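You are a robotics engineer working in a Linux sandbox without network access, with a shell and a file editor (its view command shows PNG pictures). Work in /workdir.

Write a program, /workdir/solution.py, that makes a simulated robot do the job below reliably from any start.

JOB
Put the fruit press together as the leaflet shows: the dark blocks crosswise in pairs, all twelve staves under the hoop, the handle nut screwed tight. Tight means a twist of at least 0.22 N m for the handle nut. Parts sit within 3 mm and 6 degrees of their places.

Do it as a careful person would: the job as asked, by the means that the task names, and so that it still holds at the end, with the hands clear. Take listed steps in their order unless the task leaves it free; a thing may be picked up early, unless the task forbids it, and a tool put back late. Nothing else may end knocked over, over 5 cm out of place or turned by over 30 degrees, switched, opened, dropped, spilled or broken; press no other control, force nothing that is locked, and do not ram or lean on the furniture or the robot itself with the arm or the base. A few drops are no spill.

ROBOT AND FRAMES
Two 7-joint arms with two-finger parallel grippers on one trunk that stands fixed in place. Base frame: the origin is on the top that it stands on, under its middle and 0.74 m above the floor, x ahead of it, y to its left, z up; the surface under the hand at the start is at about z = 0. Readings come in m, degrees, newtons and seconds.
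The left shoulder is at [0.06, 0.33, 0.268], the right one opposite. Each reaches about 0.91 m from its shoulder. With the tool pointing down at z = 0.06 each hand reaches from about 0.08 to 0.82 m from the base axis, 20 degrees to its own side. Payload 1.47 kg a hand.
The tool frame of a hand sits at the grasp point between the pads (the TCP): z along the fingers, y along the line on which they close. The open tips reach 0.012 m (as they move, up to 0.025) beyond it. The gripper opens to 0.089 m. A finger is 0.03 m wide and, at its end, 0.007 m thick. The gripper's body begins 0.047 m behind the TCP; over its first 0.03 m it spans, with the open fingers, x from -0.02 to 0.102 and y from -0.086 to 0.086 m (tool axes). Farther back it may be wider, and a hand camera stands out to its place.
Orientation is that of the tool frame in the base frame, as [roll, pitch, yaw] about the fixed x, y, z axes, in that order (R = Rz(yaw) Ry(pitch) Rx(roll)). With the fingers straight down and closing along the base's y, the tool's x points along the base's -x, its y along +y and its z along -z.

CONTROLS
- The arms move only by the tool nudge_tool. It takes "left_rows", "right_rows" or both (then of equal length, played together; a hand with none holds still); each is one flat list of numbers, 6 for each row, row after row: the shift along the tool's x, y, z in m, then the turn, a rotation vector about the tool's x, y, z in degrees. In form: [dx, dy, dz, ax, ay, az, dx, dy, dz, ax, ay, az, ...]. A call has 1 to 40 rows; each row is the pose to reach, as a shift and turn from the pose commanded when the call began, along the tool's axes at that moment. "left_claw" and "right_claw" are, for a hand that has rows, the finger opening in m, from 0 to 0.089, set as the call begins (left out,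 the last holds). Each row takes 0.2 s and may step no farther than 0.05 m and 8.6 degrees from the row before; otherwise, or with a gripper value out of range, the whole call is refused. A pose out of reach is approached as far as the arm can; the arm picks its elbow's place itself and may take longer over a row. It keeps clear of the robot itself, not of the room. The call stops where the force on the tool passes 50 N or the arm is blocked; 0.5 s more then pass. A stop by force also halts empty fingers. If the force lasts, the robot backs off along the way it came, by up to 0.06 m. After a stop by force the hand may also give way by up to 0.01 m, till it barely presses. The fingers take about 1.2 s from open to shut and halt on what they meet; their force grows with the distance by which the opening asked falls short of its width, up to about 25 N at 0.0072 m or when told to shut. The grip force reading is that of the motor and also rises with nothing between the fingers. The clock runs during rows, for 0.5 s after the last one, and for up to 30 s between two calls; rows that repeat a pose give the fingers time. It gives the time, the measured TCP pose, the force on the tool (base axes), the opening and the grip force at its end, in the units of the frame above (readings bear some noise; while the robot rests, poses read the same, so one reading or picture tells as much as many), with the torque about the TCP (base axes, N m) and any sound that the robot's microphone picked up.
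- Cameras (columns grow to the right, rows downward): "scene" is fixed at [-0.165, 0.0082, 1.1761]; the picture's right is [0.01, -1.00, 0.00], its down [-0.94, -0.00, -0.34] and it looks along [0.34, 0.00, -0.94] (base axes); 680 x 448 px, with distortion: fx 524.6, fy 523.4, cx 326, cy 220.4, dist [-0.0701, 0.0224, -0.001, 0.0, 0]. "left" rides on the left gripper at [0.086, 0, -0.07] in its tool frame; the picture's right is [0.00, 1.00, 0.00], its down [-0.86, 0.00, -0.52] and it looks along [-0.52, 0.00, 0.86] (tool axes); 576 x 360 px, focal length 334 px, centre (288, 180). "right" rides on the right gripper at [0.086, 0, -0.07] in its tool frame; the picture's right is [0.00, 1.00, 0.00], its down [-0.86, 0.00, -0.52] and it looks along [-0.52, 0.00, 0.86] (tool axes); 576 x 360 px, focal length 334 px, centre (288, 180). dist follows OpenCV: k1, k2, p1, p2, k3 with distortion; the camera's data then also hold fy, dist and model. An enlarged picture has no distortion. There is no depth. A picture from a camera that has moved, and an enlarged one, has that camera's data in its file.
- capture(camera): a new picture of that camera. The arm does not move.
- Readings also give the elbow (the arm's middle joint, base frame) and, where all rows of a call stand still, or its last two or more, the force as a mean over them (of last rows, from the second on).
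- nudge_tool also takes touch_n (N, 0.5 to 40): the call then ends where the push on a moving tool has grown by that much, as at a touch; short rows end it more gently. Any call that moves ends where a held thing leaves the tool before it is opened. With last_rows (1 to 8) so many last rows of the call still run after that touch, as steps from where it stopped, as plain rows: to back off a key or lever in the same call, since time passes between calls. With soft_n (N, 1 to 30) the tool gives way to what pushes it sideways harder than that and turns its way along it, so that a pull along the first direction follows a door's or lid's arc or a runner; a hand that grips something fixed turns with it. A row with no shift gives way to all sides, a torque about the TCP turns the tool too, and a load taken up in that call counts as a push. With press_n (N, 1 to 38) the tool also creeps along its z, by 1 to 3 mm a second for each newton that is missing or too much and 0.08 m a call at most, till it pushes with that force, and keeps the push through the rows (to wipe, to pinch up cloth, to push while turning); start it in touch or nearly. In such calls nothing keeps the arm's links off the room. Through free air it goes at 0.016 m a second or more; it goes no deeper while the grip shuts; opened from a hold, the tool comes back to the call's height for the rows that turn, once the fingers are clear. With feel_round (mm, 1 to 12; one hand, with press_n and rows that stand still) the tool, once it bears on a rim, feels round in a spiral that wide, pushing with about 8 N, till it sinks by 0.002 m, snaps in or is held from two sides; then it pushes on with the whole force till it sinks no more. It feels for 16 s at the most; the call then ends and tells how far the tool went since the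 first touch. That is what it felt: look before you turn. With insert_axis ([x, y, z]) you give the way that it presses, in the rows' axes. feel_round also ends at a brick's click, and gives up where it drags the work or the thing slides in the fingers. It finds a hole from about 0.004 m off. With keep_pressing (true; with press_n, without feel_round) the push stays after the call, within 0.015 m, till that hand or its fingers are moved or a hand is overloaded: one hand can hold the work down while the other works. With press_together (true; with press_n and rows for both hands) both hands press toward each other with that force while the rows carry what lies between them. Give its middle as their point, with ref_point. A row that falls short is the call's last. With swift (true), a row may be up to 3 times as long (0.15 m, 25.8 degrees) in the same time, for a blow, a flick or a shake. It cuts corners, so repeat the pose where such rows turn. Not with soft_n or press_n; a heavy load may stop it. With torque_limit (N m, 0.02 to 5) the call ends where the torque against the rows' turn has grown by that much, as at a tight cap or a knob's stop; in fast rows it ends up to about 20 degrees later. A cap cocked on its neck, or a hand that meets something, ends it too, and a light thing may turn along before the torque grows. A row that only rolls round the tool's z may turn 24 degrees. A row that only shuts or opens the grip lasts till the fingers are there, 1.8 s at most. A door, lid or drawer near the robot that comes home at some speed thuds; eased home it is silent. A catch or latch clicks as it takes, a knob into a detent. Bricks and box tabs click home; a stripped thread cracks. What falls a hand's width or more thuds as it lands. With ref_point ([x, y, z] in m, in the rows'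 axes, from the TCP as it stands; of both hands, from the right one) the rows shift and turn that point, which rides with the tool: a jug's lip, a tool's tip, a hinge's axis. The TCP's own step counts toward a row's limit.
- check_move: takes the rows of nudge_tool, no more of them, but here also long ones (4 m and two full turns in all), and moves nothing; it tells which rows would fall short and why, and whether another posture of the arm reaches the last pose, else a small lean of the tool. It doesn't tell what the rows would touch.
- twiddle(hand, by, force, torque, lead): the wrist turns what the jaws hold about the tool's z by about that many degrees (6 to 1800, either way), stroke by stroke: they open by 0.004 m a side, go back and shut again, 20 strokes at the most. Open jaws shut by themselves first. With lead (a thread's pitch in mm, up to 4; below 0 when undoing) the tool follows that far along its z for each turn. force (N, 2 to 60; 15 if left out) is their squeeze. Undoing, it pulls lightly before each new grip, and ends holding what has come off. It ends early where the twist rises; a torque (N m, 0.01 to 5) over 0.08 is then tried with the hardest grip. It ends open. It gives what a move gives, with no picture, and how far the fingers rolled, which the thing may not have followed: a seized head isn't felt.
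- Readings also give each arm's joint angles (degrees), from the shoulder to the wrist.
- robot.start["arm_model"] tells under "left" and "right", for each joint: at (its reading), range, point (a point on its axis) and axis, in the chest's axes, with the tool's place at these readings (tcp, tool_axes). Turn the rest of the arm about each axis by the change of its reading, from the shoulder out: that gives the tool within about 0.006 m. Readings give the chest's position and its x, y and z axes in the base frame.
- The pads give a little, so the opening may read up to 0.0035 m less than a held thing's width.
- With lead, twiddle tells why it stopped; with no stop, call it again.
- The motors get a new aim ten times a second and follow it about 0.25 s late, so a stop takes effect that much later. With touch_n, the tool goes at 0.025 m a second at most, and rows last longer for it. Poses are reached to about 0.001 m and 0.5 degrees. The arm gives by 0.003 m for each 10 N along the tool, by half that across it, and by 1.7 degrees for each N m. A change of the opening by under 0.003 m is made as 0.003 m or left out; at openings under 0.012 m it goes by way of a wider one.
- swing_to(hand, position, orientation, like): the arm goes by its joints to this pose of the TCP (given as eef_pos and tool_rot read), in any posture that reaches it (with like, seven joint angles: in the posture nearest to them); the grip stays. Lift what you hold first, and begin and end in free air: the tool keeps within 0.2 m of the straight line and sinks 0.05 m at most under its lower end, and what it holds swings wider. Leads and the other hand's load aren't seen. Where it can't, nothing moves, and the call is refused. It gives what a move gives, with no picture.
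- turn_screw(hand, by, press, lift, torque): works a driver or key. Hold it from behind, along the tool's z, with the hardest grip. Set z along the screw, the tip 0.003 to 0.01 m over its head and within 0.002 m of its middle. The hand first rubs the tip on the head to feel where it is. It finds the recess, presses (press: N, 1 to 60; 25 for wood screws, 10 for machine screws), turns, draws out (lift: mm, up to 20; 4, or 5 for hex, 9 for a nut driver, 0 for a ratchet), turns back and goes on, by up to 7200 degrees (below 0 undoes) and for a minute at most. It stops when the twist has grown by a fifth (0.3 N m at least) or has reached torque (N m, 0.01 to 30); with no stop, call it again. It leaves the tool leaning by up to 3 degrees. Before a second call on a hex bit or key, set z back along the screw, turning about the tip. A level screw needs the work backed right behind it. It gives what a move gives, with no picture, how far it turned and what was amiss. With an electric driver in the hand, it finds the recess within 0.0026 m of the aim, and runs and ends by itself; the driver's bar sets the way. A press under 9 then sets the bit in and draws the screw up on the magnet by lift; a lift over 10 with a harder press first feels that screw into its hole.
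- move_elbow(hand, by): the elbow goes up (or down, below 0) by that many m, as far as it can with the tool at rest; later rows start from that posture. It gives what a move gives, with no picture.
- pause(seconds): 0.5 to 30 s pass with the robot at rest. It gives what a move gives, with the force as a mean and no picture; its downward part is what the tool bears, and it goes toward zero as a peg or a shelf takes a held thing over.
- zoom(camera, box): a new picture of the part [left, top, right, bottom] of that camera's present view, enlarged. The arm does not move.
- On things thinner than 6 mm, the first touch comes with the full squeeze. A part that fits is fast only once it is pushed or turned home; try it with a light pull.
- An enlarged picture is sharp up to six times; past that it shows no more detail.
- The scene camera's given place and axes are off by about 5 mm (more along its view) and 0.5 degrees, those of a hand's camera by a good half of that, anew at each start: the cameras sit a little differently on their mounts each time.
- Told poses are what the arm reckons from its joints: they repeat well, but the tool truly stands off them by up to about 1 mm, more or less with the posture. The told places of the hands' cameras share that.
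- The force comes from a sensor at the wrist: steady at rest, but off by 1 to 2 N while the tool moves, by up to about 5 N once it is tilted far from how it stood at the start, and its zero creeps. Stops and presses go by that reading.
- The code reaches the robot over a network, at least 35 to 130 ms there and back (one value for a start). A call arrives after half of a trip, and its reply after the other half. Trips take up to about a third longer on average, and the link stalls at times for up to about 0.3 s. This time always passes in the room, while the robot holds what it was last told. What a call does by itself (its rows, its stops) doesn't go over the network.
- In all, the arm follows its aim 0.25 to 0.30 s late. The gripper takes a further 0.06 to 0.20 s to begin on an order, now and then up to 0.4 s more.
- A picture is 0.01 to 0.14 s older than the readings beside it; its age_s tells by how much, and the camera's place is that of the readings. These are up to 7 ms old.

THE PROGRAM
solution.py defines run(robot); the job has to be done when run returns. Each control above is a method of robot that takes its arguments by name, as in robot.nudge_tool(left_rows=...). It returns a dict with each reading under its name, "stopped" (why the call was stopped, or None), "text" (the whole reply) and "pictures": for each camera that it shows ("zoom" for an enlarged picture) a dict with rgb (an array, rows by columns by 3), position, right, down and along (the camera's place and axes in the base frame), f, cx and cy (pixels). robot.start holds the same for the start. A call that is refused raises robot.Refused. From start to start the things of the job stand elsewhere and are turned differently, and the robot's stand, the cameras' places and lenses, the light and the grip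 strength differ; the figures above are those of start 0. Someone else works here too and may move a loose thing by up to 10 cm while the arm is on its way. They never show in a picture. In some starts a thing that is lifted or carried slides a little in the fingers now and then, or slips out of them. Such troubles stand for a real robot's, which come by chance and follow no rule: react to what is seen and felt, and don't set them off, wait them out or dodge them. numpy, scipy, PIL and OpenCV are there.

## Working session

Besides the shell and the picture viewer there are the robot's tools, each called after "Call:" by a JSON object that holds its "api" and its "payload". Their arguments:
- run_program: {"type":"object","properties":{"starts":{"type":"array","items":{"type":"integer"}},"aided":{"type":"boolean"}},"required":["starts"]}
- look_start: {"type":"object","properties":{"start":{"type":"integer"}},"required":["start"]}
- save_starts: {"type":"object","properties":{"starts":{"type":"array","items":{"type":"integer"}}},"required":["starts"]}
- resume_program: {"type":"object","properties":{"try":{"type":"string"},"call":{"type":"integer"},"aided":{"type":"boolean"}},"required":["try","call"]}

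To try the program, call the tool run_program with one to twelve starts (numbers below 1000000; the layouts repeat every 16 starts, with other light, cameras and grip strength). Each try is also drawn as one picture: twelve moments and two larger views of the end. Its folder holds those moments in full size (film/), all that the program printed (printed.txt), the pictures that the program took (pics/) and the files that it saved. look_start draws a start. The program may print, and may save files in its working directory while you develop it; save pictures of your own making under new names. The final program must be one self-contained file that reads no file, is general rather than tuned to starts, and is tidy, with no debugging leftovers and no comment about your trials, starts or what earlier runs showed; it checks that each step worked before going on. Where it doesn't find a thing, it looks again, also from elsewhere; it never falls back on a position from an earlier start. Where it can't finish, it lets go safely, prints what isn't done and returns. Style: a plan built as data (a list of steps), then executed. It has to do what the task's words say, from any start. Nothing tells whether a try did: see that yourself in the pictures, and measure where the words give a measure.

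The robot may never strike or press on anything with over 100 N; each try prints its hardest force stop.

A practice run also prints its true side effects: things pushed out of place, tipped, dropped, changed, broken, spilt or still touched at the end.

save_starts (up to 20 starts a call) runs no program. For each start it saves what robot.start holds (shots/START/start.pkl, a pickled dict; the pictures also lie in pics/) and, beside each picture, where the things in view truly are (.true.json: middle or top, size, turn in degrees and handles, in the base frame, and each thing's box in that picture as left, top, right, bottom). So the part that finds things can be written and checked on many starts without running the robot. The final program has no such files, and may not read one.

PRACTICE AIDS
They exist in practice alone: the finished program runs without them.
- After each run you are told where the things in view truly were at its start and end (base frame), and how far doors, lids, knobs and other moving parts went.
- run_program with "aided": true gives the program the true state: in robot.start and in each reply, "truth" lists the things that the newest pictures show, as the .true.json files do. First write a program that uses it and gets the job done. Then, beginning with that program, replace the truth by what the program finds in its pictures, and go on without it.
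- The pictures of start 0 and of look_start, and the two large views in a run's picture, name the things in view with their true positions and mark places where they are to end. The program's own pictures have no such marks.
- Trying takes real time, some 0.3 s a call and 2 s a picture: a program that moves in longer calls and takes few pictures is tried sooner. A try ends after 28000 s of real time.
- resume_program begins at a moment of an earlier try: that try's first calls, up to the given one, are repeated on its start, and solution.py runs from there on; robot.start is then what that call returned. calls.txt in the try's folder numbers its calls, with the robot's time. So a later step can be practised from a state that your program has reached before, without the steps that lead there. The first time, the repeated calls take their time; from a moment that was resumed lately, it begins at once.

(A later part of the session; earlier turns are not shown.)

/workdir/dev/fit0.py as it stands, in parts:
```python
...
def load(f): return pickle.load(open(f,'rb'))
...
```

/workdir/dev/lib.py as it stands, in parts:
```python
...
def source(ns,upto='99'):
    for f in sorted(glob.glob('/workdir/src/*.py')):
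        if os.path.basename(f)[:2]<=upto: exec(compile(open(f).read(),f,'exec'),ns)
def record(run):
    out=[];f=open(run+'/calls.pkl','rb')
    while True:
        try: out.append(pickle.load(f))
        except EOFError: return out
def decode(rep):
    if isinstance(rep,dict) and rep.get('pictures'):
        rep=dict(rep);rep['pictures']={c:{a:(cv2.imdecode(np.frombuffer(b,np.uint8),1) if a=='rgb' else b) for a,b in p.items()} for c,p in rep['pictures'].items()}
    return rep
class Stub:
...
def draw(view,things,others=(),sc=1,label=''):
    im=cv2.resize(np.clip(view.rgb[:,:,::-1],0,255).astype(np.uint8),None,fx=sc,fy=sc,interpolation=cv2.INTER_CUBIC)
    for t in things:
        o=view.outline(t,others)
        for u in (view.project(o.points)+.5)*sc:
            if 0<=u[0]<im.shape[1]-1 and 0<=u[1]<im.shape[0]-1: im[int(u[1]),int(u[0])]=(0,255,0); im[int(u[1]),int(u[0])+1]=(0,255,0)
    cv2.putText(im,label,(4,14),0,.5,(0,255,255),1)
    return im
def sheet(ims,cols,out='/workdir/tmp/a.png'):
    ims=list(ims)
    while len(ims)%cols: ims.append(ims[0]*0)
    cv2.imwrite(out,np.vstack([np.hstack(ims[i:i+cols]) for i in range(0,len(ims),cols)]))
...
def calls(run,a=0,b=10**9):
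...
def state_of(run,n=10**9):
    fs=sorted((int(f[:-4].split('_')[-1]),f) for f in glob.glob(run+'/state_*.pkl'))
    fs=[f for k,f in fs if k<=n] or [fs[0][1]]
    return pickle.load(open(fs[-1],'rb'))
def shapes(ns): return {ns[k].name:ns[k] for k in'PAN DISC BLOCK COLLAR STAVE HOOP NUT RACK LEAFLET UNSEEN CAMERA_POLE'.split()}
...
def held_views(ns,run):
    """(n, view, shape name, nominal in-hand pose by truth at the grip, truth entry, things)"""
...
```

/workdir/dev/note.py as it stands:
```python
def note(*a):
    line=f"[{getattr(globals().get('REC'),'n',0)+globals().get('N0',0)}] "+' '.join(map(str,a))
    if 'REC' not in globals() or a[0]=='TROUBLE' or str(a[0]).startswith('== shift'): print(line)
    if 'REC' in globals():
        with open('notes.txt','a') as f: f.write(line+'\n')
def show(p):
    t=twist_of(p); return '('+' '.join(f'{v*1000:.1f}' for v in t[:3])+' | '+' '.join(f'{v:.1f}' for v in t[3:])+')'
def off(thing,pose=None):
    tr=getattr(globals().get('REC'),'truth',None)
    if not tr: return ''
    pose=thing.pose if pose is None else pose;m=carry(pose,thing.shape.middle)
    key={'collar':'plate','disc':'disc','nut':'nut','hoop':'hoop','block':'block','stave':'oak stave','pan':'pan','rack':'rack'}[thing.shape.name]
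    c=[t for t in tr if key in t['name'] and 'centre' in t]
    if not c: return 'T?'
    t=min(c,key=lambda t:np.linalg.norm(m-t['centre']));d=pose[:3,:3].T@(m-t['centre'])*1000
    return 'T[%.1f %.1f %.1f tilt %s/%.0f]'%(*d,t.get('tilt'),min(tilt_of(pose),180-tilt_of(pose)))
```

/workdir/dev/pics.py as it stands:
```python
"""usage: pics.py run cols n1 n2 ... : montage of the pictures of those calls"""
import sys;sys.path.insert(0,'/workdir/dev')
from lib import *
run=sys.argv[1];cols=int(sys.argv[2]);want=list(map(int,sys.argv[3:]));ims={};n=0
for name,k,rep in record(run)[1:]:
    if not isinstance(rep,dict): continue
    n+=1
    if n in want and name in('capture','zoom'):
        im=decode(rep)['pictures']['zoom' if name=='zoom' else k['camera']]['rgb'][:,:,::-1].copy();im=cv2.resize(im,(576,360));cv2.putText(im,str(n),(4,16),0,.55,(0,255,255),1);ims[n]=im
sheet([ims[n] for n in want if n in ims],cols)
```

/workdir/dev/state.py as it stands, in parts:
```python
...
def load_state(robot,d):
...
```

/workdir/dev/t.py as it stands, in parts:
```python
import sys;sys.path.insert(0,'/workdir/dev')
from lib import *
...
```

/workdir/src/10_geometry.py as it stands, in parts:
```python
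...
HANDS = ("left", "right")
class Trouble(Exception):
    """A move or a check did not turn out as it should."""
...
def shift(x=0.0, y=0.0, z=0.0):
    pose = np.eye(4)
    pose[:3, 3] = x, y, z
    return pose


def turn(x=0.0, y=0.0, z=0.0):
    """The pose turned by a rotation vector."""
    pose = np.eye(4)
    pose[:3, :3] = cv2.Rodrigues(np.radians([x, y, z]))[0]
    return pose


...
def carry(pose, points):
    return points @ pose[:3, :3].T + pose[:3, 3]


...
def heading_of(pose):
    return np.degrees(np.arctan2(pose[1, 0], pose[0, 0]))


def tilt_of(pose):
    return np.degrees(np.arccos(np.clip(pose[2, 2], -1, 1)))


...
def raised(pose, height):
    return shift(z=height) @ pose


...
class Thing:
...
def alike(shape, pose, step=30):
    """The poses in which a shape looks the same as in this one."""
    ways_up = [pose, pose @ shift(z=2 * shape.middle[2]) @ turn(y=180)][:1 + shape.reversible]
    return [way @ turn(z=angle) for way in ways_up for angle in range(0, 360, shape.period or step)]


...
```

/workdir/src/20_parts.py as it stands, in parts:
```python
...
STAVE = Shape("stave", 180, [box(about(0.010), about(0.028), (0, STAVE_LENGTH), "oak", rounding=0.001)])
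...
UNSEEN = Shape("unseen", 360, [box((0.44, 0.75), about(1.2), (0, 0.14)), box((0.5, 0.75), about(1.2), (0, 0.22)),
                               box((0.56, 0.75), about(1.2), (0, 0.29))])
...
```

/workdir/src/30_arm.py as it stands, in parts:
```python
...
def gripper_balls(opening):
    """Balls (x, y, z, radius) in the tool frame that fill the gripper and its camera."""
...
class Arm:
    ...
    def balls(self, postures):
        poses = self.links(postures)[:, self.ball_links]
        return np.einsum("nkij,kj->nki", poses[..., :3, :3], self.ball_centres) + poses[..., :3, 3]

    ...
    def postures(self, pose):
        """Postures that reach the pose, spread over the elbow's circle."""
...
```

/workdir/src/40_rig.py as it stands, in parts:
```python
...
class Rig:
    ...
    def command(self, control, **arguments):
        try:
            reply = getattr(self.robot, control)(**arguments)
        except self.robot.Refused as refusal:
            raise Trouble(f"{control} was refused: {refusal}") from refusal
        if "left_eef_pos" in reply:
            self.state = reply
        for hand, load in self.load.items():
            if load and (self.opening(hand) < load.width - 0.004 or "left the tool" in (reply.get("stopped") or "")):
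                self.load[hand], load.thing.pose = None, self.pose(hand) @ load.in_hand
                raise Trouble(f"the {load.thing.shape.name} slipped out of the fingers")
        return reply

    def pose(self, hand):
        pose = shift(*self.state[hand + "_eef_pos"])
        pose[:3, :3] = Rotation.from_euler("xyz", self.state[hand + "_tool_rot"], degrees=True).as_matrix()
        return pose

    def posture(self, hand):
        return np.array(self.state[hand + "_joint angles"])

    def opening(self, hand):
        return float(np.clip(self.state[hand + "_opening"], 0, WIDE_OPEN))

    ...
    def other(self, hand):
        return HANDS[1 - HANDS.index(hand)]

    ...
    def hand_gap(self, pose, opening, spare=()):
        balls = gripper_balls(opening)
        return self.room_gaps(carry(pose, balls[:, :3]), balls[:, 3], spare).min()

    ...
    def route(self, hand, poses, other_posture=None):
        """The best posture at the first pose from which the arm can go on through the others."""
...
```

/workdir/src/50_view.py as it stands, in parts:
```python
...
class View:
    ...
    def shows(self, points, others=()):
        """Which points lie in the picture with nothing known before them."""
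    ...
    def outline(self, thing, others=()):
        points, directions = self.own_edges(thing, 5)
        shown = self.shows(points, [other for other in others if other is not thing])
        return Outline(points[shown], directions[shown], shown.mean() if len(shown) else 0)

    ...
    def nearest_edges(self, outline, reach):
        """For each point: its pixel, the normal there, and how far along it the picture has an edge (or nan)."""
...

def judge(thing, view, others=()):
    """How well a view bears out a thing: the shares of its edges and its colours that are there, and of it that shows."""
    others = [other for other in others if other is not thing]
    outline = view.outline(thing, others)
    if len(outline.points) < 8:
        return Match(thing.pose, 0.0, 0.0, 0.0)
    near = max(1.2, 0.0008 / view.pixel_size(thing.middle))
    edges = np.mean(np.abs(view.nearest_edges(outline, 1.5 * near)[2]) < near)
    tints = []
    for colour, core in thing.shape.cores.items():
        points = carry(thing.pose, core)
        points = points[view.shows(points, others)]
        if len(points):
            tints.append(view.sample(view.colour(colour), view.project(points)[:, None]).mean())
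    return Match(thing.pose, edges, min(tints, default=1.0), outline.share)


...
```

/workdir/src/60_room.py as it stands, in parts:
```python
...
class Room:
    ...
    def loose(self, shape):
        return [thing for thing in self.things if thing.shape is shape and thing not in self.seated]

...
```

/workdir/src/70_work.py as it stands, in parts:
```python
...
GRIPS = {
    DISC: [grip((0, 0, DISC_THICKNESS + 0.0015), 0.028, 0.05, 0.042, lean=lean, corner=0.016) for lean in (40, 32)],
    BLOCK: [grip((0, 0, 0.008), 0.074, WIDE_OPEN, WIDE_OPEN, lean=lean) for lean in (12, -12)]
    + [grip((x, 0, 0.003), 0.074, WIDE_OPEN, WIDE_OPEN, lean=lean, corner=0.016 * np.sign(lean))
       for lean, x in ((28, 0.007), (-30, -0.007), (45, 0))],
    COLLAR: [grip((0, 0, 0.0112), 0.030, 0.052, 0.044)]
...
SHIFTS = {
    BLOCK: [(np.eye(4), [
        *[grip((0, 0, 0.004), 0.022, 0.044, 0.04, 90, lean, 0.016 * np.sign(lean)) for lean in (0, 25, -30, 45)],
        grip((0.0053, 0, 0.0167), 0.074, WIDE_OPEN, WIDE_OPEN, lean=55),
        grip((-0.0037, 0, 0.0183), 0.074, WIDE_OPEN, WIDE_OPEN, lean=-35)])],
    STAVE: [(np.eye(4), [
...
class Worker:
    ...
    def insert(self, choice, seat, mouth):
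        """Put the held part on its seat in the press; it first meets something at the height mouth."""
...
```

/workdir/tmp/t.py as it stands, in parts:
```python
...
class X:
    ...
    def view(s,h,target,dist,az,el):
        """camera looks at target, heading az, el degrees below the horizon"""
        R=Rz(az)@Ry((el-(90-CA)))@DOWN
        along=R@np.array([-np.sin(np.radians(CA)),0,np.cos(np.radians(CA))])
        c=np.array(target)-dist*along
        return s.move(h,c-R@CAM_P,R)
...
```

View /workdir/tmp/a.png

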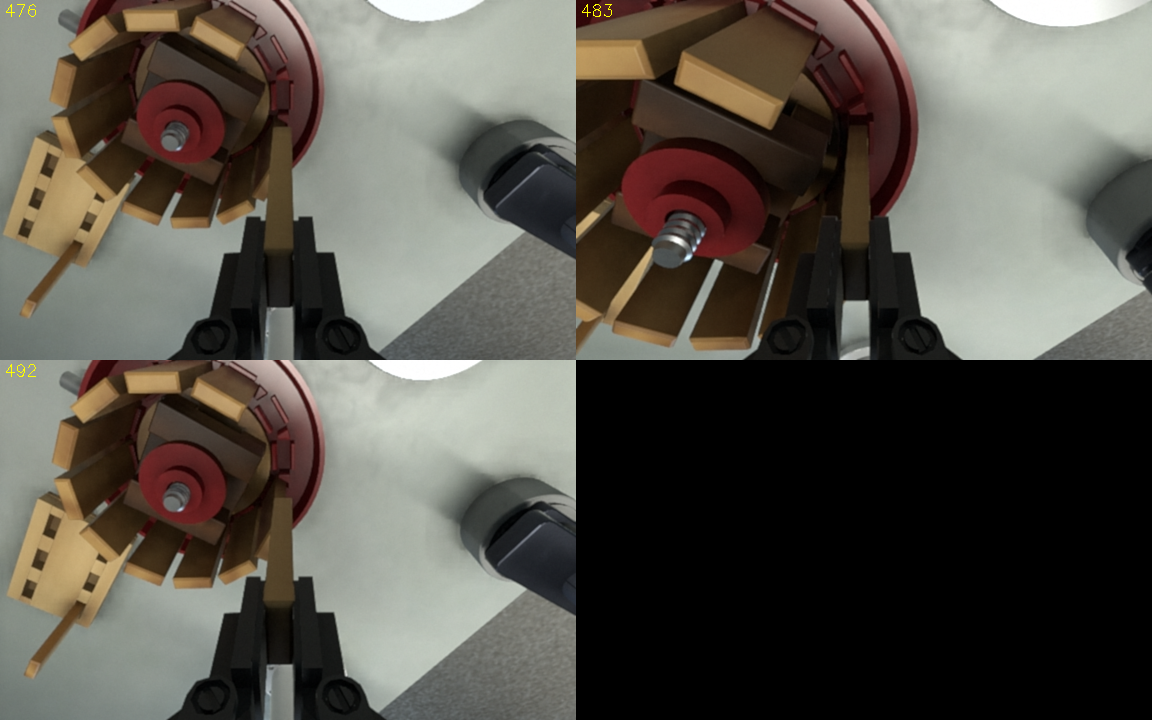

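```bash
cd /workdir; cat > dev/t_held.py <<'E'
import sys;sys.path.insert(0,'/workdir/dev')
from lib import *
ns={'note':lambda *a:None};source(ns);globals().update(ns)
out=[]
for run in sorted(glob.glob('runs/0*')):
    if not glob.glob(run+'/state_*.pkl') or not os.path.exists(run+'/calls.pkl'): continue
    try: hv=list(held_views(ns,run))
    except Exception as e: print(run,'ERR',repr(e));continue
    print(run,len(hv),sum(h[2]=='stave' for h in hv))
E
python3 dev/t_held.py; grep -c . runs/021_start41/printed.txt; cut -c1-250 runs/021_start41/printed.txt | head -60
```

```text
runs/012_start33 22 13
runs/012_start39 45 36
runs/014_start39 0 0
runs/016_start39 0 0
runs/017_start39 0 0
runs/018_start39 0 0
runs/020_start39 0 0
runs/021_start40 30 24
runs/021_start41 4 0
runs/021_start43 30 24
runs/021_start44 30 24
62
[0] STEP 0 find the pan and the parts 0
[23] turn pan [2.5 2.5 2.8]
[23] calib right 5 [ 0.0003 -0.0024 -0.0071 -0.0445  0.1013  0.0628] [0.3597 0.1293] -0.2 [0.86 0.78 0.9  0.89 0.91]
[36] turn pan [2.4 2.4 2.7]
[36] calib left 5 [ 0.0001 -0.0025 -0.0008  0.0826 -0.4977 -0.2094] [0.3592 0.1309] -0.1 [0.85 0.84 0.83 0.82 0.92]
[36] turn spout [-0.8 -0.7  0.5]
[36] leaflet 2.275069087743759
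[36] walls -0.5120000000000001 0.72 [('pole', [0.0, 0.0], 0), ('pan', [0.359, 0.131], 0), ('leaflet', [0.572, 0.168], 0), ('rack', [0.493, -0.076], 169), ('rack', [0.484, 0.325], 0), ('disc', [0.333, 0.333], 0), ('hoop', [0.33, -0.101], 1), ('collar'
[36] STEP 1 put the oak disc on the spindle 76
[36] == disc left 0.56 0
[39] examine disc (0.1 -0.4 0.6 | -0.1 -0.0 -0.1) [0.98 0.91 0.97]
[42] examine disc (0.3 -0.2 0.3 | -0.0 0.1 -0.0) [0.97 0.84 0.71]
[49] in hand (0.3 0.0 0.2 | 0.0 0.0 -0.0) [0.92 0.73 0.78] T?
[49] pan (0.1 -0.3 -0.7 | 0.0 0.0 0.0) [0.98 1.   0.2 ]
[52] in hand (-0.0 -0.0 0.4 | -0.0 -0.2 -0.0) [0.92 0.74 0.78] T?
[56] lower (-1.1 0.4 1.5 | -0.1 0.3 -0.4) [ 0.  -0.1 -1.3]
[59] pan (0.7 0.5 -0.6 | 0.1 -0.0 0.0) [0.9  0.94 0.52]
[59] placed (0.6 0.0 2.2 | -0.0 -0.1 0.0) [0.99 0.83 0.46] T?
[61] pan (-0.6 0.4 0.7 | -0.0 0.1 -0.1) [0.8  0.94 0.81]
[61] placed (0.5 -0.0 0.4 | 0.2 -0.0 0.0) [0.97 0.94 0.77] T?
[61] STEP 2 lay a dark block on the disc (1 of 2) 141
[61] == block left 0.58 1
[66] examine block (-0.9 0.6 0.0 | -0.0 0.4 0.1) [1.   0.96 1.  ]
[69] examine block (-0.5 0.1 0.5 | -0.0 -0.2 -0.1) [0.93 0.69 1.  ]
[74] in hand (-0.0 -0.0 -0.2 | -0.0 -0.0 -0.0) [0.92 1.   1.  ] T[-0.2 0.1 -0.0 tilt 0/0]
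[74] pan (0.8 0.0 0.5 | 0.0 0.2 -0.0) [0.83 0.98 0.79]
[81] in hand (-0.4 -0.1 0.0 | -0.0 -0.0 -0.0) [0.98 1.   0.97] T[-0.3 -1.0 0.5 tilt 0/0]
[83] lower (0.3 -0.1 -0.0 | -0.1 0.1 0.0) [-0.3  0.5  0.9]
[86] pan (-0.2 -1.0 0.6 | -0.0 0.2 0.0) [0.82 0.98 0.82]
[86] placed (0.7 -0.6 0.0 | -0.0 0.1 -0.1) [0.96 1.   1.  ] T[-1.2 0.5 0.5 tilt 0/0]
[86] STEP 3 lay a dark block on the disc (2 of 2) 173
[86] == block left 0.64 0
[90] examine block (-0.0 1.1 0.3 | -0.0 0.2 0.2) [1.   0.95 1.  ]
[93] examine block (0.2 -0.1 0.3 | -0.0 0.2 -0.1) [0.99 0.98 1.  ]
[100] in hand (0.2 0.1 -0.2 | -0.1 -0.0 0.1) [0.99 0.96 1.  ] T[-0.6 -0.4 0.0 tilt 0/0]
[100] pan (-0.4 -0.0 0.3 | 0.0 0.2 0.0) [0.88 0.93 0.68]
[107] in hand (-0.0 0.0 0.1 | -0.0 -0.5 0.1) [0.96 0.88 0.68] T[0.5 -1.0 0.5 tilt 0/0]
[111] lower (-0.2 0.8 0.0 | 0.1 0.3 0.3) [-0.4 -0.2  0.8]
[114] pan (0.2 0.0 0.2 | 0.0 0.1 -0.0) [0.89 0.93 0.81]
[114] placed (0.1 0.6 0.1 | 0.0 0.0 0.3) [0.93 0.98 0.84] T[0.1 -1.6 0.3 tilt 0/0]
[114] STEP 4 lay a dark block crosswise on the first pair (1 of 2) 206
[114] == block left 0.95 3
[118] examine block (0.6 0.4 0.1 | -0.0 0.2 0.2) [1.   0.99 1.  ]
[121] examine block (-0.0 0.1 -0.0 | -0.1 -0.4 -0.0) [1.   0.95 1.  ]
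[128] in hand (-0.4 0.7 0.1 | 0.3 1.2 0.2) [0.99 0.98 0.95] T[-28.2 -27.3 105.8 tilt 0/1]
[128] pan (-0.5 -0.0 -0.1 | 0.1 0.0 -0.1) [0.83 0.95 0.52]
[133] in hand (-0.4 -0.0 0.1 | -0.0 0.1 0.0) [0.96 1.   0.95] T[-27.8 -28.9 43.8 tilt 0/0]
[136] lower (-0.7 -0.1 0.5 | 0.1 0.0 -0.4) [0.5 0.8 0.8]
[139] pan (0.3 0.1 0.2 | 0.0 0.0 -0.1) [0.84 0.96 0.48]
[139] placed (0.0 0.0 0.5 | -0.0 0.2 -0.2) [0.91 0.98 1.  ] T[-27.2 -28.6 26.2 tilt 0/0]
[139] STEP 5 lay a dark block crosswise on the first pair (2 of 2) 236
[139] TROUBLE no hand can get at the block
[139] TROUBLE no hand can get at the block
[139] TROUBLE no hand can get at the block
[139] TROUBLE no hand can get at the block
[139] TROUBLE no hand can get at the block
[139] TROUBLE no hand can get at the block
[139] TROUBLE no hand can get at the block
[139] TROUBLE no hand can get at the block
Could not lay a dark block crosswise on the first pair (2 of 2): no hand can get at the block.
```

View /workdir/shots/9/pics/000_scene.png

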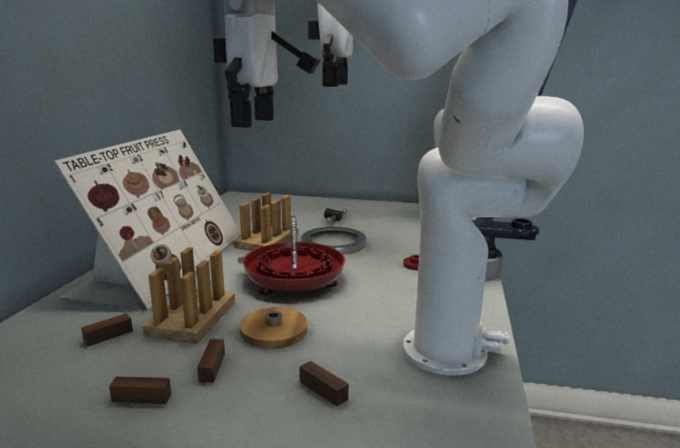

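```bash
cd /workdir; cat > dev/t_why.py <<'E'
import sys;sys.path.insert(0,'/workdir/dev')
from lib import *
ns={'note':print};source(ns)
exec(open('dev/state.py').read(),ns);globals().update(ns)
run=sys.argv[1];n=int(sys.argv[2]);rec=record(run);d=state_of(run,n)
st=decode(rec[0][2]);k=0
for name,a,rep in rec[1:]:
    if isinstance(rep,dict):
        k+=1
        if 'left_eef_pos' in rep and k<=n: st=dict(st,**{x:y for x,y in rep.items() if x!='pictures'})
w=load_state(Stub(st),d);rig=w.rig;room=w.room
shape=shapes(ns)[sys.argv[3]]
for t in rig.things:
    if t.shape is not STAVE: print(t.shape.name,t.pose[:3,3],round(heading_of(t.pose)))
print(rig.side_wall,rig.far_wall)
for t in room.loose(shape):
  for gi,hold in enumerate(GRIPS[shape]+[g for r,gs in SHIFTS.get(shape,[]) for g in gs]):
    for pose in alike(shape,t.pose):
        p=pose@hold.pose
        if tilt_of(p)<120: continue
        start=p@shift(z=-.09);balls=gripper_balls(hold.approach)
        way=[p+(start-p)*part for part in (0,.25,.6,1)]+[raised(p,.03)]
        gaps=[min((o.gaps(carry(s,balls[:,:3]),balls[:,3]).min(),o.shape.name) for o in rig.things if o is not t) for s in way]
        g=min(gaps)
        print(gi,'head %.0f'%heading_of(p@turn(y=180)),'gap %.3f %s'%g,'all %.3f'%min(rig.hand_gap(s,hold.approach,[t]) for s in way),[(h,len(rig.arms[h].postures(p)),(lambda r:r and round(r.cost,2))(rig.route(h,[start,p,raised(p,.1)],room.parking[rig.other(h)].posture))) for h in HANDS])
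E
python3 dev/t_why.py runs/021_start41 139 block; cat dev/t_reach.py dev/t_reach2.py dev/mk_rooms.py
```

```text
pole [0. 0. 0.] 0
pan [0.3596 0.1307 0.    ] 0
leaflet [0.5725 0.1682 0.    ] 0
rack [ 0.4933 -0.0763 -0.    ] 169
rack [ 0.484   0.3254 -0.    ] 0
hoop [ 0.3304 -0.101  -0.0001] 1
collar [ 0.1252 -0.0076  0.    ] 0
block [ 0.585   0.4164 -0.    ] 146
nut [ 0.3929 -0.2919  0.015 ] 90
disc [0.3596 0.1307 0.03  ] -150
block [0.3886 0.1305 0.046 ] 180
block [0.3306 0.1308 0.046 ] 180
block [0.3594 0.1017 0.072 ] 90
-0.5120000000000001 0.72
0 head 146 gap -0.013 leaflet all -0.013 [('left', 38, np.float64(0.2)), ('right', 0, None)]
0 head -34 gap -0.026 leaflet all -0.026 [('left', 33, None), ('right', 0, None)]
1 head 146 gap -0.039 leaflet all -0.039 [('left', 38, None), ('right', 0, None)]
1 head -34 gap -0.001 stave all -0.001 [('left', 32, np.float64(0.32)), ('right', 0, None)]
2 head 146 gap -0.014 stave all -0.014 [('left', 36, np.float64(0.33)), ('right', 0, None)]
2 head -34 gap -0.034 leaflet all -0.034 [('left', 34, None), ('right', 0, None)]
3 head 146 gap -0.053 leaflet all -0.053 [('left', 38, None), ('right', 0, None)]
3 head -34 gap -0.016 stave all -0.016 [('left', 34, np.float64(0.39)), ('right', 0, None)]
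4 head 146 gap -0.016 stave all -0.016 [('left', 34, np.float64(0.42)), ('right', 0, None)]
4 head -34 gap -0.058 leaflet all -0.058 [('left', 38, None), ('right', 0, None)]
5 head -124 gap -0.011 leaflet all -0.011 [('left', 38, np.float64(0.32)), ('right', 0, None)]
5 head 56 gap -0.011 leaflet all -0.011 [('left', 36, np.float64(0.35)), ('right', 0, None)]
6 head -124 gap -0.009 leaflet all -0.009 [('left', 36, np.float64(0.84)), ('right', 0, None)]
6 head 56 gap 0.001 leaflet all 0.001 [('left', 34, None), ('right', 0, None)]
7 head -124 gap 0.002 leaflet all 0.002 [('left', 38, None), ('right', 0, None)]
7 head 56 gap -0.020 stave all -0.020 [('left', 37, np.float64(1.08)), ('right', 0, None)]
8 head -124 gap -0.027 stave all -0.027 [('left', 35, None), ('right', 0, None)]
8 head 56 gap 0.004 leaflet all -0.010 [('left', 36, None), ('right', 0, None)]
9 head 146 gap -0.001 stave all -0.001 [('left', 33, np.float64(0.46)), ('right', 0, None)]
9 head -34 gap -0.069 leaflet all -0.083 [('left', 0, None), ('right', 0, None)]
10 head 146 gap -0.057 leaflet all -0.057 [('left', 38, None), ('right', 0, None)]
10 head -34 gap -0.012 stave all -0.012 [('left', 31, np.float64(0.38)), ('right', 0, None)]
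import sys;sys.path.insert(0,'/workdir/dev')
from lib import *
source(globals());note=lambda *a:None
for L in range(int(sys.argv[1]),16,2):
    rig,room=fake_room(globals(),L);w=Worker(rig,room);res={}
    for hand in HANDS:
        try: room.call_on(hand)
        except Trouble as e: print('park',e)
        for t in rig.things:
            if t.shape in GRIPS and t.shape is not STAVE:
                c=[]
                for k,hold in enumerate(GRIPS[t.shape]+SHIFTING_GRIPS.get(t.shape,[])):
                    for p in alike(t.shape,t.pose):
                        r=w.descent(hand,p@hold.pose,hold.approach,.09,[t]); c+=[(k>=len(GRIPS[t.shape]),round(r.cost+.1*k,1),k)] if r else []
                res.setdefault(t,[]).append('%s%.1f(%d)'%('S'*min(c)[0],*min(c)[1:]) if c else None)
    print(L,' '.join(f'{t.shape.name[:2]}:{a}/{b}' for t,(a,b) in res.items()).replace('None','-'),flush=True)
import sys;sys.path.insert(0,'/workdir/dev')
from lib import *
source(globals());note=lambda *a:None
for L,name,xy,hand in [(0,'block',(.11,.22),'left'),(2,'block',(.12,.23),'left'),(2,'block',(.17,.46),'left'),(4,'block',(.04,.46),'left'),(7,'block',(.17,.34),'left'),(10,'block',(.13,.06),'left'),(12,'collar',(.01,-.18),'right'),(13,'collar',(.17,-.43),'right')]:
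    rig,room=fake_room(globals(),L);w=Worker(rig,room);room.call_on(hand);arm=rig.arms[hand]
    t=min(rig.things,key=lambda t:np.linalg.norm(t.pose[:2,3]-xy))
    print(L,name,t.pose[:2,3],round(heading_of(t.pose)),'dist',np.linalg.norm(t.pose[:2,3]-arm.shoulder[:2]).round(3))
    for hold in GRIPS[t.shape]:
        for p in alike(t.shape,t.pose,90):
            pose=p@hold.pose;Q=arm.postures(pose)
            if len(Q):
                g=rig.clearance(hand,Q,False);lw=arm.leeway(Q);i=np.argmax(np.minimum(g*1000,lw*3))
            print('   gap',round(rig.hand_gap(pose,hold.approach,[t]),3),len(Q),(g[i].round(3),lw[i].round(),Q[i].round()) if len(Q) else '')
import sys;sys.path.insert(0,'/workdir/dev')
from lib import *
source(globals());note=lambda *a:None
out={}
for run in sorted(glob.glob('runs/00[89]_start*'))[int(sys.argv[1])::2]:
    L=int(run.split('start')[1])%16
    rig,vs=views_of(globals(),run);room=Room(rig)
    rig2=Rig(rig.robot);rig.side_wall=rig2.side_wall
    for h in HANDS: rig.table_colour[h]=np.median(np.vstack([v.table_pixels() for v in vs if v.hand==h and v.n]),0)
    rig.things.append(Thing(UNSEEN,np.eye(4)))
    p=[t for t in truth(L) if t['name']=='press pan']
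    pans=room.sightings(PAN,vs[2:],spread=UNCALIBRATED)
    yaw=p[0]['yaw']+90 if p else 0
    room.pan=Thing(PAN,shift(*pans[0].pose[:2,3])@turn(z=yaw));rig.things.append(room.pan)
    room.find_walls(vs);room.find_leaflet(vs);room.find_walls(vs);ok=room.count_stock(vs)
    print(L,ok,yaw,round(rig.side_wall,2),[(t.shape.name,t.pose[:2,3].round(2).tolist()) for t in rig.things if t.shape is not STAVE][1:],flush=True)
    pickle.dump(dict(things=[(t.shape.name,t.pose) for t in rig.things],side=rig.side_wall,far=rig.far_wall),open(f'tmp/room{L}.pkl','wb'))
```

```bash
cd /workdir; for s in 40 43; do sed -n '/STEP 20/,/STEP 21/p' runs/021_start$s/printed.txt | cut -c1-170; done; grep -n -B6 -A6 "TROUBLE the block" runs/021_start44/printed.txt | cut -c1-170
```

```text
[743] STEP 20 set the handle nut on the spindle 1043
[743] == shift nut right 2.37 6
[748] examine nut (-0.0 0.6 -3.7 | -1.2 0.1 0.0) [0.66 0.97 1.  ]
[751] examine nut (-0.3 0.0 -0.1 | 2.5 0.1 -0.1) [0.82 0.91 1.  ]
[756] in hand (0.0 -0.8 -0.5 | 0.1 0.5 -0.5) [0.82 0.97 0.96] T?
[758] lower (-0.3 0.4 -0.1 | -0.1 0.1 -0.0) [-1.   0.1 -2.4]
[761] == shift nut left 1.07 0
[768] examine nut (-0.0 0.6 0.6 | 2.9 -0.0 0.0) [0.59 1.   1.  ]
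[768] TROUBLE the nut is not where it was
[771] seek nut ['(194.1 -120.2 15.0 | -101.9 40.5 101.9)'] T?
[771] == shift nut left 0.54 1
[775] examine nut (0.1 -2.7 0.0 | -2.9 -0.1 0.1) [0.82 1.   1.  ]
[778] examine nut (0.2 0.3 0.1 | 0.4 -0.0 0.2) [0.71 0.99 1.  ]
[785] in hand (-0.8 -0.0 0.1 | 0.0 0.5 0.0) [0.54 1.   0.87] T?
[789] lower (0.1 -0.1 0.4 | 0.2 -0.1 -0.0) [ 0.6  0.1 -2.2]
[792] == shift nut left 0.46 0
[794] examine nut (0.0 -0.2 -0.2 | -1.1 -0.0 0.0) [0.85 0.6  1.  ]
[794] TROUBLE the nut is not where it was
[797] seek nut ['(156.0 -107.1 15.0 | 0.7 90.0 -0.7)'] T?
[797] == shift nut left 0.68 0
[799] examine nut (0.1 -0.3 -0.1 | -2.1 -0.0 0.0) [0.87 0.62 1.  ]
[802] examine nut (-0.0 0.2 1.1 | 1.0 0.1 -0.0) [0.94 0.94 0.54]
[807] in hand (-3.0 0.2 -0.5 | -0.4 6.0 -0.1) [0.73 1.   0.51] T?
[809] lower (-0.6 -0.0 -0.0 | 0.2 0.1 -0.4) [ 0.4  0.9 -2.8]
[813] == nut left 0.64 0
[816] examine nut (3.5 0.7 -0.1 | 0.2 -0.1 -0.6) [0.8  0.94 1.  ]
[819] examine nut (-0.1 0.3 -0.1 | -0.2 -0.0 0.7) [0.91 0.99 0.86]
[827] in hand (-0.9 -0.5 0.3 | -0.7 0.0 -0.3) [0.83 0.98 0.75] T?
[827] pan (0.3 -0.4 -0.1 | -0.0 -0.0 -0.1) [0.8  0.74 0.07]
[832] in hand (0.1 -0.2 -0.3 | 0.0 0.0 0.0) [0.87 0.99 0.75] T?
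[836] lower (0.2 0.1 -0.0 | 0.1 -0.1 0.1) [ 0.4 -0.1 -2.4]
[839] pan (-0.7 0.4 -0.6 | -0.0 -0.0 0.0) [0.89 0.98 0.13]
[839] placed (0.1 0.1 -0.1 | -0.2 0.1 0.4) [0.86 0.97 1.  ] T?
[839] STEP 21 screw the handle nut tight 1199
[685] STEP 20 set the handle nut on the spindle 1011
[685] == shift nut right 1.12 2
[689] examine nut (-0.2 2.6 -0.3 | 5.7 0.0 -0.2) [0.82 0.91 1.  ]
[692] examine nut (0.1 0.2 0.7 | 0.2 0.1 0.1) [0.77 0.96 1.  ]
[697] in hand (-0.1 -0.0 -1.2 | -0.1 2.1 0.6) [0.72 1.   1.  ] T?
[701] lower (0.3 0.1 -0.8 | -0.2 0.0 0.4) [ 0.8 -1.4 -2.8]
[705] == nut right 0.39 0
[707] examine nut (-1.2 0.7 -0.0 | 0.0 0.0 1.6) [0.42 0.8  1.  ]
[707] TROUBLE the nut is not where it was
[710] seek nut ['(420.2 -499.9 -0.0 | 0.0 -0.0 44.7)'] T?
[710] == nut right 0.73 0
[712] examine nut (0.6 -0.0 -0.2 | -0.0 0.0 0.2) [0.81 0.98 1.  ]
[715] examine nut (0.1 0.1 -0.5 | -0.2 0.1 0.0) [0.85 0.98 0.81]
[723] in hand (0.0 -0.3 -0.4 | -0.3 -0.0 -0.0) [0.8  0.97 0.8 ] T?
[723] pan (0.7 -0.1 -0.0 | -0.0 -0.0 0.1) [0.78 0.71 0.08]
[730] in hand (-0.1 0.5 0.5 | 0.1 -0.0 -0.0) [0.86 0.99 0.8 ] T?
[734] lower (0.0 0.3 -0.4 | 0.1 -0.2 -0.2) [ 1.2  0.3 -2.6]
[737] pan (-0.8 0.7 -0.8 | 0.0 -0.0 -0.0) [0.71 0.87 0.13]
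[737] placed (0.3 -0.6 0.4 | -0.2 -0.1 -0.3) [0.89 0.94 1.  ] T?
[737] STEP 21 screw the handle nut tight 1089
51-[140] placed (-1.7 1.1 -0.2 | 0.0 0.2 -0.5) [0.83 1.   1.  ] T[0.1 0.2 -0.3 tilt 0/0]
52-[142] pan (0.7 0.5 0.5 | 0.1 0.1 -0.1) [0.75 0.97 0.92]
53-[142] placed (-1.8 1.2 0.0 | -0.0 0.3 -0.2) [0.94 1.   1.  ] T[0.7 -0.2 0.4 tilt 0/0]
54-[142] STEP 5 lay a dark block crosswise on the first pair (2 of 2) 245
55-[142] == block left 2.9 4
56-[146] examine block (-1.4 -1.6 -0.0 | -0.0 -0.0 -3.0) [0.3 0.  1. ]
57:[146] TROUBLE the block is not where it was
58-[149] seek block ['(77.4 209.5 11.0 | -102.6 39.6 102.6)', '(85.6 239.1 -0.0 | -0.0 0.0 138.5)'] T[44.3 25.3 -0.0 tilt 0/0]
59-[149] == shift block left 1.85 4
60-[151] examine block (0.4 -0.5 -4.0 | -0.8 -0.1 0.0) [0.56 1.   1.  ]
61:[151] TROUBLE the block is not where it was
62-[154] seek block ['(68.7 219.1 0.0 | -0.0 0.0 138.0)'] T[-2.0 1.4 -0.4 tilt 0/90]
63-[154] == block left 2.55 3
64-[156] examine block (-0.7 0.5 -0.3 | 0.1 -0.5 -0.2) [1. 1. 1.]
65-[159] examine block (-0.6 -0.3 -0.1 | 0.1 -0.1 0.1) [0.98 1.   1.  ]
66-[165] in hand (-1.2 0.0 0.1 | 0.0 1.6 0.0) [0.94 1.   1.  ] T[-1.0 -0.1 -0.5 tilt 0/1]
67-[165] pan (-1.3 -0.2 -0.6 | 0.0 0.3 0.1) [0.94 0.82 0.31]
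```

```bash
cd /workdir; python3 dev/pics.py runs/021_start40 3 748 756 768 775 778 785 794 802 807; python3 - <<'E'
import sys;sys.path.insert(0,'/workdir/dev')
from lib import *
calls('runs/021_start40',772,813)
E
```

```text
772 swing l  [0.151, -0.0801, 0.4162] [179.7, -31.5, -44.9] F [0.8, -0.8, -0.2] w 0.0456 1095.2 
773 swing l  [0.1886, -0.115, 0.3179] [179.9, -0.2, 136.9] F [0.4, 0.0, 0.1] w 0.0456 1099.8 
774 swing l  [0.1882, -0.1145, 0.1171] [179.8, -0.3, 136.9] F [0.4, -0.1, -0.5] w 0.0456 1101.2 
775 zoom l
776 nudge l  [0.1898, -0.1136, 0.0733] [-179.6, 0.3, 139.0] F [0.4, -0.1, 0.2] w 0.0456 1102.5 
777 nudge l {'touch_n': 8} [0.1899, -0.1128, 0.0272] [-179.9, 0.0, 139.5] F [0.5, -0.1, 0.1] w 0.0456 1105.3 
778 capture l
779 nudge l {'left_claw': 0.0} [0.1899, -0.1129, 0.0274] [-179.9, 0.0, 139.5] F [0.4, -0.2, 0.2] w 0.0304 1106.8 
780 nudge l  [0.1904, -0.113, 0.0528] [179.9, -0.3, 140.0] F [0.3, -0.1, -2.6] w 0.0304 1108.4 
781 nudge l  [0.1898, -0.1128, 0.147] [179.9, -0.2, 139.5] F [0.5, -0.2, -2.3] w 0.0304 1110.0 
782 swing l  [0.1906, -0.1124, 0.3476] [179.9, -0.2, 139.5] F [0.6, 0.0, -2.7] w 0.0304 1111.6 
783 swing l  [0.164, -0.1071, 0.3331] [-179.9, -0.1, -0.2] F [0.4, 0.0, -2.4] w 0.0304 1116.7 
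784 swing l  [0.164, -0.1071, 0.1324] [180.0, -0.1, 0.3] F [0.4, 0.1, -2.4] w 0.0304 1118.1 
785 capture l
786 nudge l  [0.1636, -0.1064, 0.0469] [179.9, -0.2, 0.2] F [0.5, 0.1, -2.5] w 0.0304 1121.3 
787 nudge l  [0.164, -0.1076, 0.0474] [179.7, -0.8, 0.2] F [0.5, -0.1, -2.4] w 0.0304 1122.2 
788 nudge l  [0.1634, -0.1067, 0.0468] [179.9, 0.0, 0.2] F [0.5, -0.1, -2.4] w 0.0304 1123.2 
789 nudge l {'touch_n': 5} [0.1641, -0.1071, 0.027] [179.8, -0.6, 0.2] F [0.6, 0.1, -2.2] w 0.0304 1125.3 stopped in row 8 (left hand): the force on the tool changed by as much as was asked; the commanded pose now lies on the row's line, as far along as the tool got
790 nudge l {'left_claw': 0.044} [0.1641, -0.1072, 0.027] [179.8, -0.6, 0.2] F [0.6, -0.1, 0.0] w 0.044 1126.7 
791 nudge l  [0.1638, -0.1071, 0.0666] [179.8, -0.6, 0.2] F [0.7, 0.0, 0.2] w 0.044 1128.4 
792 nudge l  [0.1636, -0.1072, 0.1911] [179.8, -0.6, 0.2] F [0.4, 0.0, 0.0] w 0.044 1130.2 
793 swing l  [0.2435, -0.107, 0.1003] [179.7, -45.1, -179.7] F [0.7, 0.8, 0.0] w 0.044 1135.8 
794 zoom l
795 nudge l  [0.2428, -0.1066, 0.1938] [-180.0, -45.0, -179.9] F [0.9, 0.7, -0.1] w 0.044 1137.5 
796 swing l  [0.2162, -0.107, 0.2157] [-179.8, -31.0, 179.9] F [0.8, 0.6, 0.0] w 0.044 1139.3 
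797 capture l
798 swing l  [0.2429, -0.1085, 0.1002] [-179.8, -45.1, 179.0] F [0.7, 0.9, 0.0] w 0.044 1142.1 
799 zoom l
800 nudge l  [0.2112, -0.1055, 0.0684] [179.5, -44.8, -178.6] F [0.6, 0.8, 0.0] w 0.044 1143.4 
801 nudge l {'touch_n': 8} [0.1797, -0.1072, 0.0368] [-180.0, -45.1, -178.4] F [0.9, 1.0, -0.1] w 0.044 1146.2 
802 capture l
803 nudge l {'left_claw': 0.0} [0.1798, -0.1072, 0.0369] [-180.0, -45.1, -178.5] F [0.8, 0.8, 0.1] w 0.0307 1147.9 
804 nudge l  [0.1794, -0.1079, 0.061] [180.0, -45.0, -178.9] F [0.6, 0.8, -2.6] w 0.0307 1149.5 
805 nudge l  [0.1787, -0.1057, 0.1569] [-179.9, -44.9, -178.9] F [0.7, 0.9, -2.6] w 0.0307 1151.0 
806 swing l  [0.1883, -0.1177, 0.1476] [-179.7, 31.1, -44.8] F [0.3, 1.0, -2.7] w 0.0307 1155.1 
807 capture l
808 nudge l  [0.1883, -0.1182, 0.0488] [-179.1, 37.0, -44.1] F [0.4, 1.2, -2.6] w 0.0307 1157.9 
809 nudge l {'touch_n': 5} [0.1891, -0.1184, 0.029] [-179.1, 36.9, -44.7] F [0.4, 0.9, -2.8] w 0.0307 1160.0 stopped in row 8 (left hand): the force on the tool changed by as much as was asked; the commanded pose now lies on the row's line, as far along as the tool got
810 nudge l {'left_claw': 0.044} [0.1892, -0.1185, 0.0289] [-179.1, 36.9, -44.6] F [0.6, 0.6, -1.0] w 0.0437 1161.4 
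811 nudge l  [0.2009, -0.1299, 0.031] [-179.1, 36.9, -44.6] F [0.0, 1.0, -0.2] w 0.0437 1164.0 
812 nudge l  [0.2178, -0.1469, 0.0629] [-179.1, 36.9, -44.6] F [0.3, 1.1, -0.2] w 0.0437 1165.7 
813 nudge l  [0.2175, -0.1468, 0.195] [-179.1, 36.8, -44.7] F [0.3, 1.2, -0.2] w 0.0437 1167.7 
```

View /workdir/tmp/a.png

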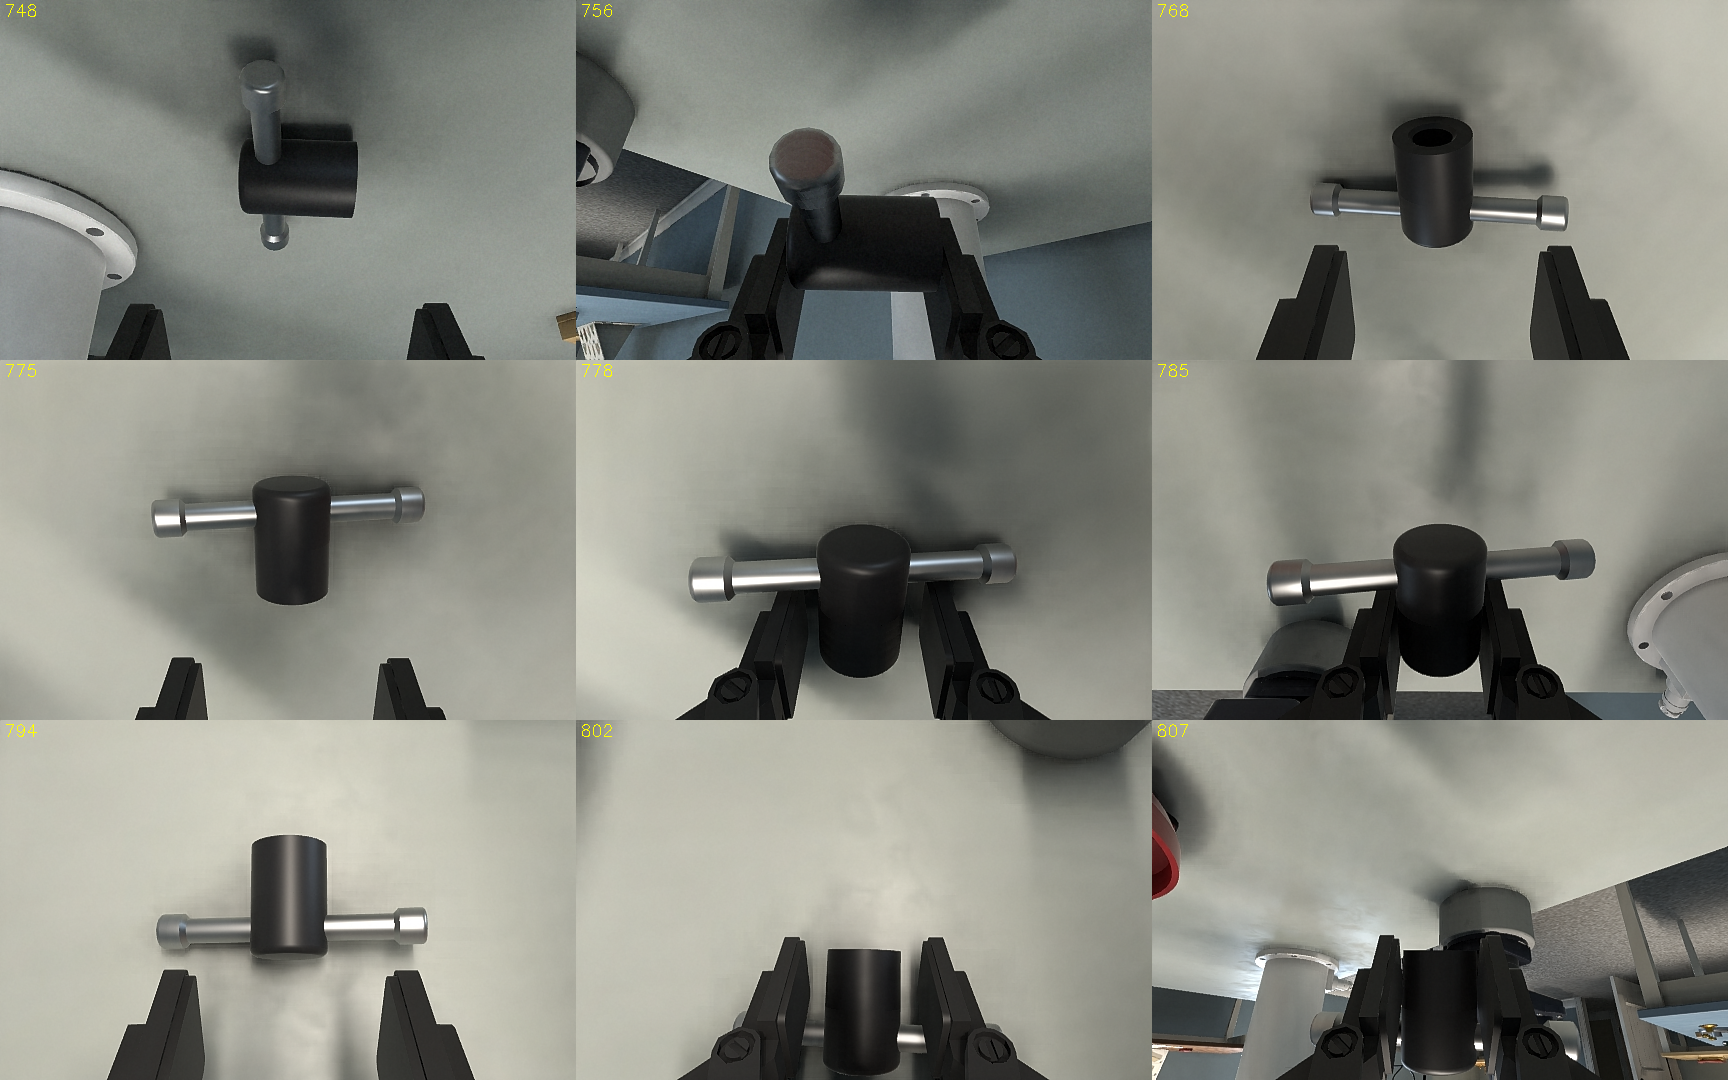

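```bash
cd /workdir; cp -r src tmp/src_before_$(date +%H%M); python3 - <<'E'
import re
def sub(f,a,b,n=1):
    s=open(f).read();assert s.count(a)>=1,(f,a);assert n!=1 or s.count(a)==1,(f,a,s.count(a));open(f,'w').write(s.replace(a,b))
f='src/40_rig.py'
sub(f,'''        for hand, load in self.load.items():
            if load and (self.opening(hand) < load.width - 0.004 or "left the tool" in (reply.get("stopped") or "")):
                self.load[hand], load.thing.pose = None, self.pose(hand) @ load.in_hand
                raise Trouble(f"the {load.thing.shape.name} slipped out of the fingers")
        return reply
''','''        for hand, load in self.load.items():
            if load:
                load.thing.pose = self.pose(hand) @ load.in_hand
                if self.opening(hand) < load.width - 0.004 or "left the tool" in (reply.get("stopped") or ""):
                    self.load[hand] = None
                    raise Trouble(f"the {load.thing.shape.name} slipped out of the fingers")
        return reply

    def in_sight(self, *but):
        """The known things, standing or held, that can hide others."""
        held = [load.thing for load in self.load.values() if load]
        return [thing for thing in self.things + held if thing.shape is not UNSEEN and thing not in but]
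''')
f='src/50_view.py'
sub(f,'''def judge(thing, view, others=()):
    """How well a view bears out a thing: the shares of its edges and its colours that are there, and of it that shows."""
''','''def judge(thing, view, others=(), along=np.zeros(3)):
    """How well a view bears out a thing: the shares of its edges and its colours that are there, and of it that shows.

    Where a direction is given, the edges that run along it count most.
    """
''')
sub(f,'''    edges = np.mean(np.abs(view.nearest_edges(outline, 1.5 * near)[2]) < near)
''','''    there = np.abs(view.nearest_edges(outline, 1.5 * near)[2]) < near
    edges = np.average(there, weights=0.06 + (outline.directions @ along) ** 2)
''')
E
cat > dev/t_held.py <<'E'
import sys;sys.path.insert(0,'/workdir/dev')
from lib import *
ns={'note':lambda *a:None};source(ns);globals().update(ns)
exec(open('dev/note.py').read())
data=[]
for run in ['runs/012_start33','runs/012_start39','runs/021_start40','runs/021_start41','runs/021_start43','runs/021_start44']:
    for h in held_views(ns,run): data.append((run[5:],)+h)
def lines(v,name,inh,things):
    t=Thing(shapes(ns)[name],v.tool@inh);o=v.outline(t,things)
    return t,o
if __name__=='__main__':
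    ims=[]
    for run,n,v,name,inh,t,things in data:
        if name=='stave' and (run,n) in [('021_start44',348),('021_start44',355),('021_start44',476),('021_start44',409),('021_start40',int(sys.argv[1])),('021_start43',int(sys.argv[2]))]:
            ims.append(draw(v,[Thing(STAVE,v.tool@inh)],things,3,f'{run} {n}')[270:1000,690:1050])
    print([(r,n) for r,n,v,name,*_ in data if name=='stave'])
    sheet(ims,len(ims))
E
python3 dev/t_held.py 0 0
```

```text
[('012_start33', 191), ('012_start33', 195), ('012_start33', 200), ('012_start33', 212), ('012_start33', 218), ('012_start33', 224), ('012_start33', 236), ('012_start33', 240), ('012_start33', 247), ('012_start33', 250), ('012_start33', 257), ('012_start33', 260), ('012_start33', 267), ('012_start39', 199), ('012_start39', 205), ('012_start39', 209), ('012_start39', 221), ('012_start39', 225), ('012_start39', 232), ('012_start39', 244), ('012_start39', 250), ('012_start39', 257), ('012_start39', 269), ('012_start39', 275), ('012_start39', 280), ('012_start39', 292), ('012_start39', 296), ('012_start39', 303), ('012_start39', 315), ('012_start39', 321), ('012_start39', 328), ('012_start39', 340), ('012_start39', 344), ('012_start39', 350), ('012_start39', 362), ('012_start39', 366), ('012_start39', 373), ('012_start39', 385), ('012_start39', 389), ('012_start39', 394), ('012_start39', 407), ('012_start39', 413), ('012_start39', 418), ('012_start39', 430), ('012_start39', 436), ('012_start39', 441), ('012_start39', 453), ('012_start39', 459), ('012_start39', 465), ('021_start40', 427), ('021_start40', 433), ('021_start40', 454), ('021_start40', 461), ('021_start40', 479), ('021_start40', 486), ('021_start40', 506), ('021_start40', 511), ('021_start40', 531), ('021_start40', 538), ('021_start40', 558), ('021_start40',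 563), ('021_start40', 581), ('021_start40', 588), ('021_start40', 606), ('021_start40', 612), ('021_start40', 630), ('021_start40', 637), ('021_start40', 655), ('021_start40', 661), ('021_start40', 679), ('021_start40', 686), ('021_start40', 702), ('021_start40', 707), ('021_start43', 367), ('021_start43', 373), ('021_start43', 395), ('021_start43', 402), ('021_start43', 420), ('021_start43', 427), ('021_start43', 447), ('021_start43', 452), ('021_start43', 472), ('021_start43', 479), ('021_start43', 499), ('021_start43', 504), ('021_start43', 522), ('021_start43', 527), ('021_start43', 547), ('021_start43', 553), ('021_start43', 572), ('021_start43', 579), ('021_start43', 597), ('021_start43', 602), ('021_start43', 620), ('021_start43', 627), ('021_start43', 644), ('021_start43', 651), ('021_start44', 219), ('021_start44', 224), ('021_start44', 244), ('021_start44', 251), ('021_start44', 271), ('021_start44', 276), ('021_start44', 294), ('021_start44', 301), ('021_start44', 321), ('021_start44', 328), ('021_start44', 348), ('021_start44', 355), ('021_start44', 376), ('021_start44', 382), ('021_start44', 402), ('021_start44', 409), ('021_start44', 426), ('021_start44', 431), ('021_start44', 449), ('021_start44', 456), ('021_start44', 476), ('021_start44', 483), ('021_start44', 492), ('021_start44', 499)]
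```

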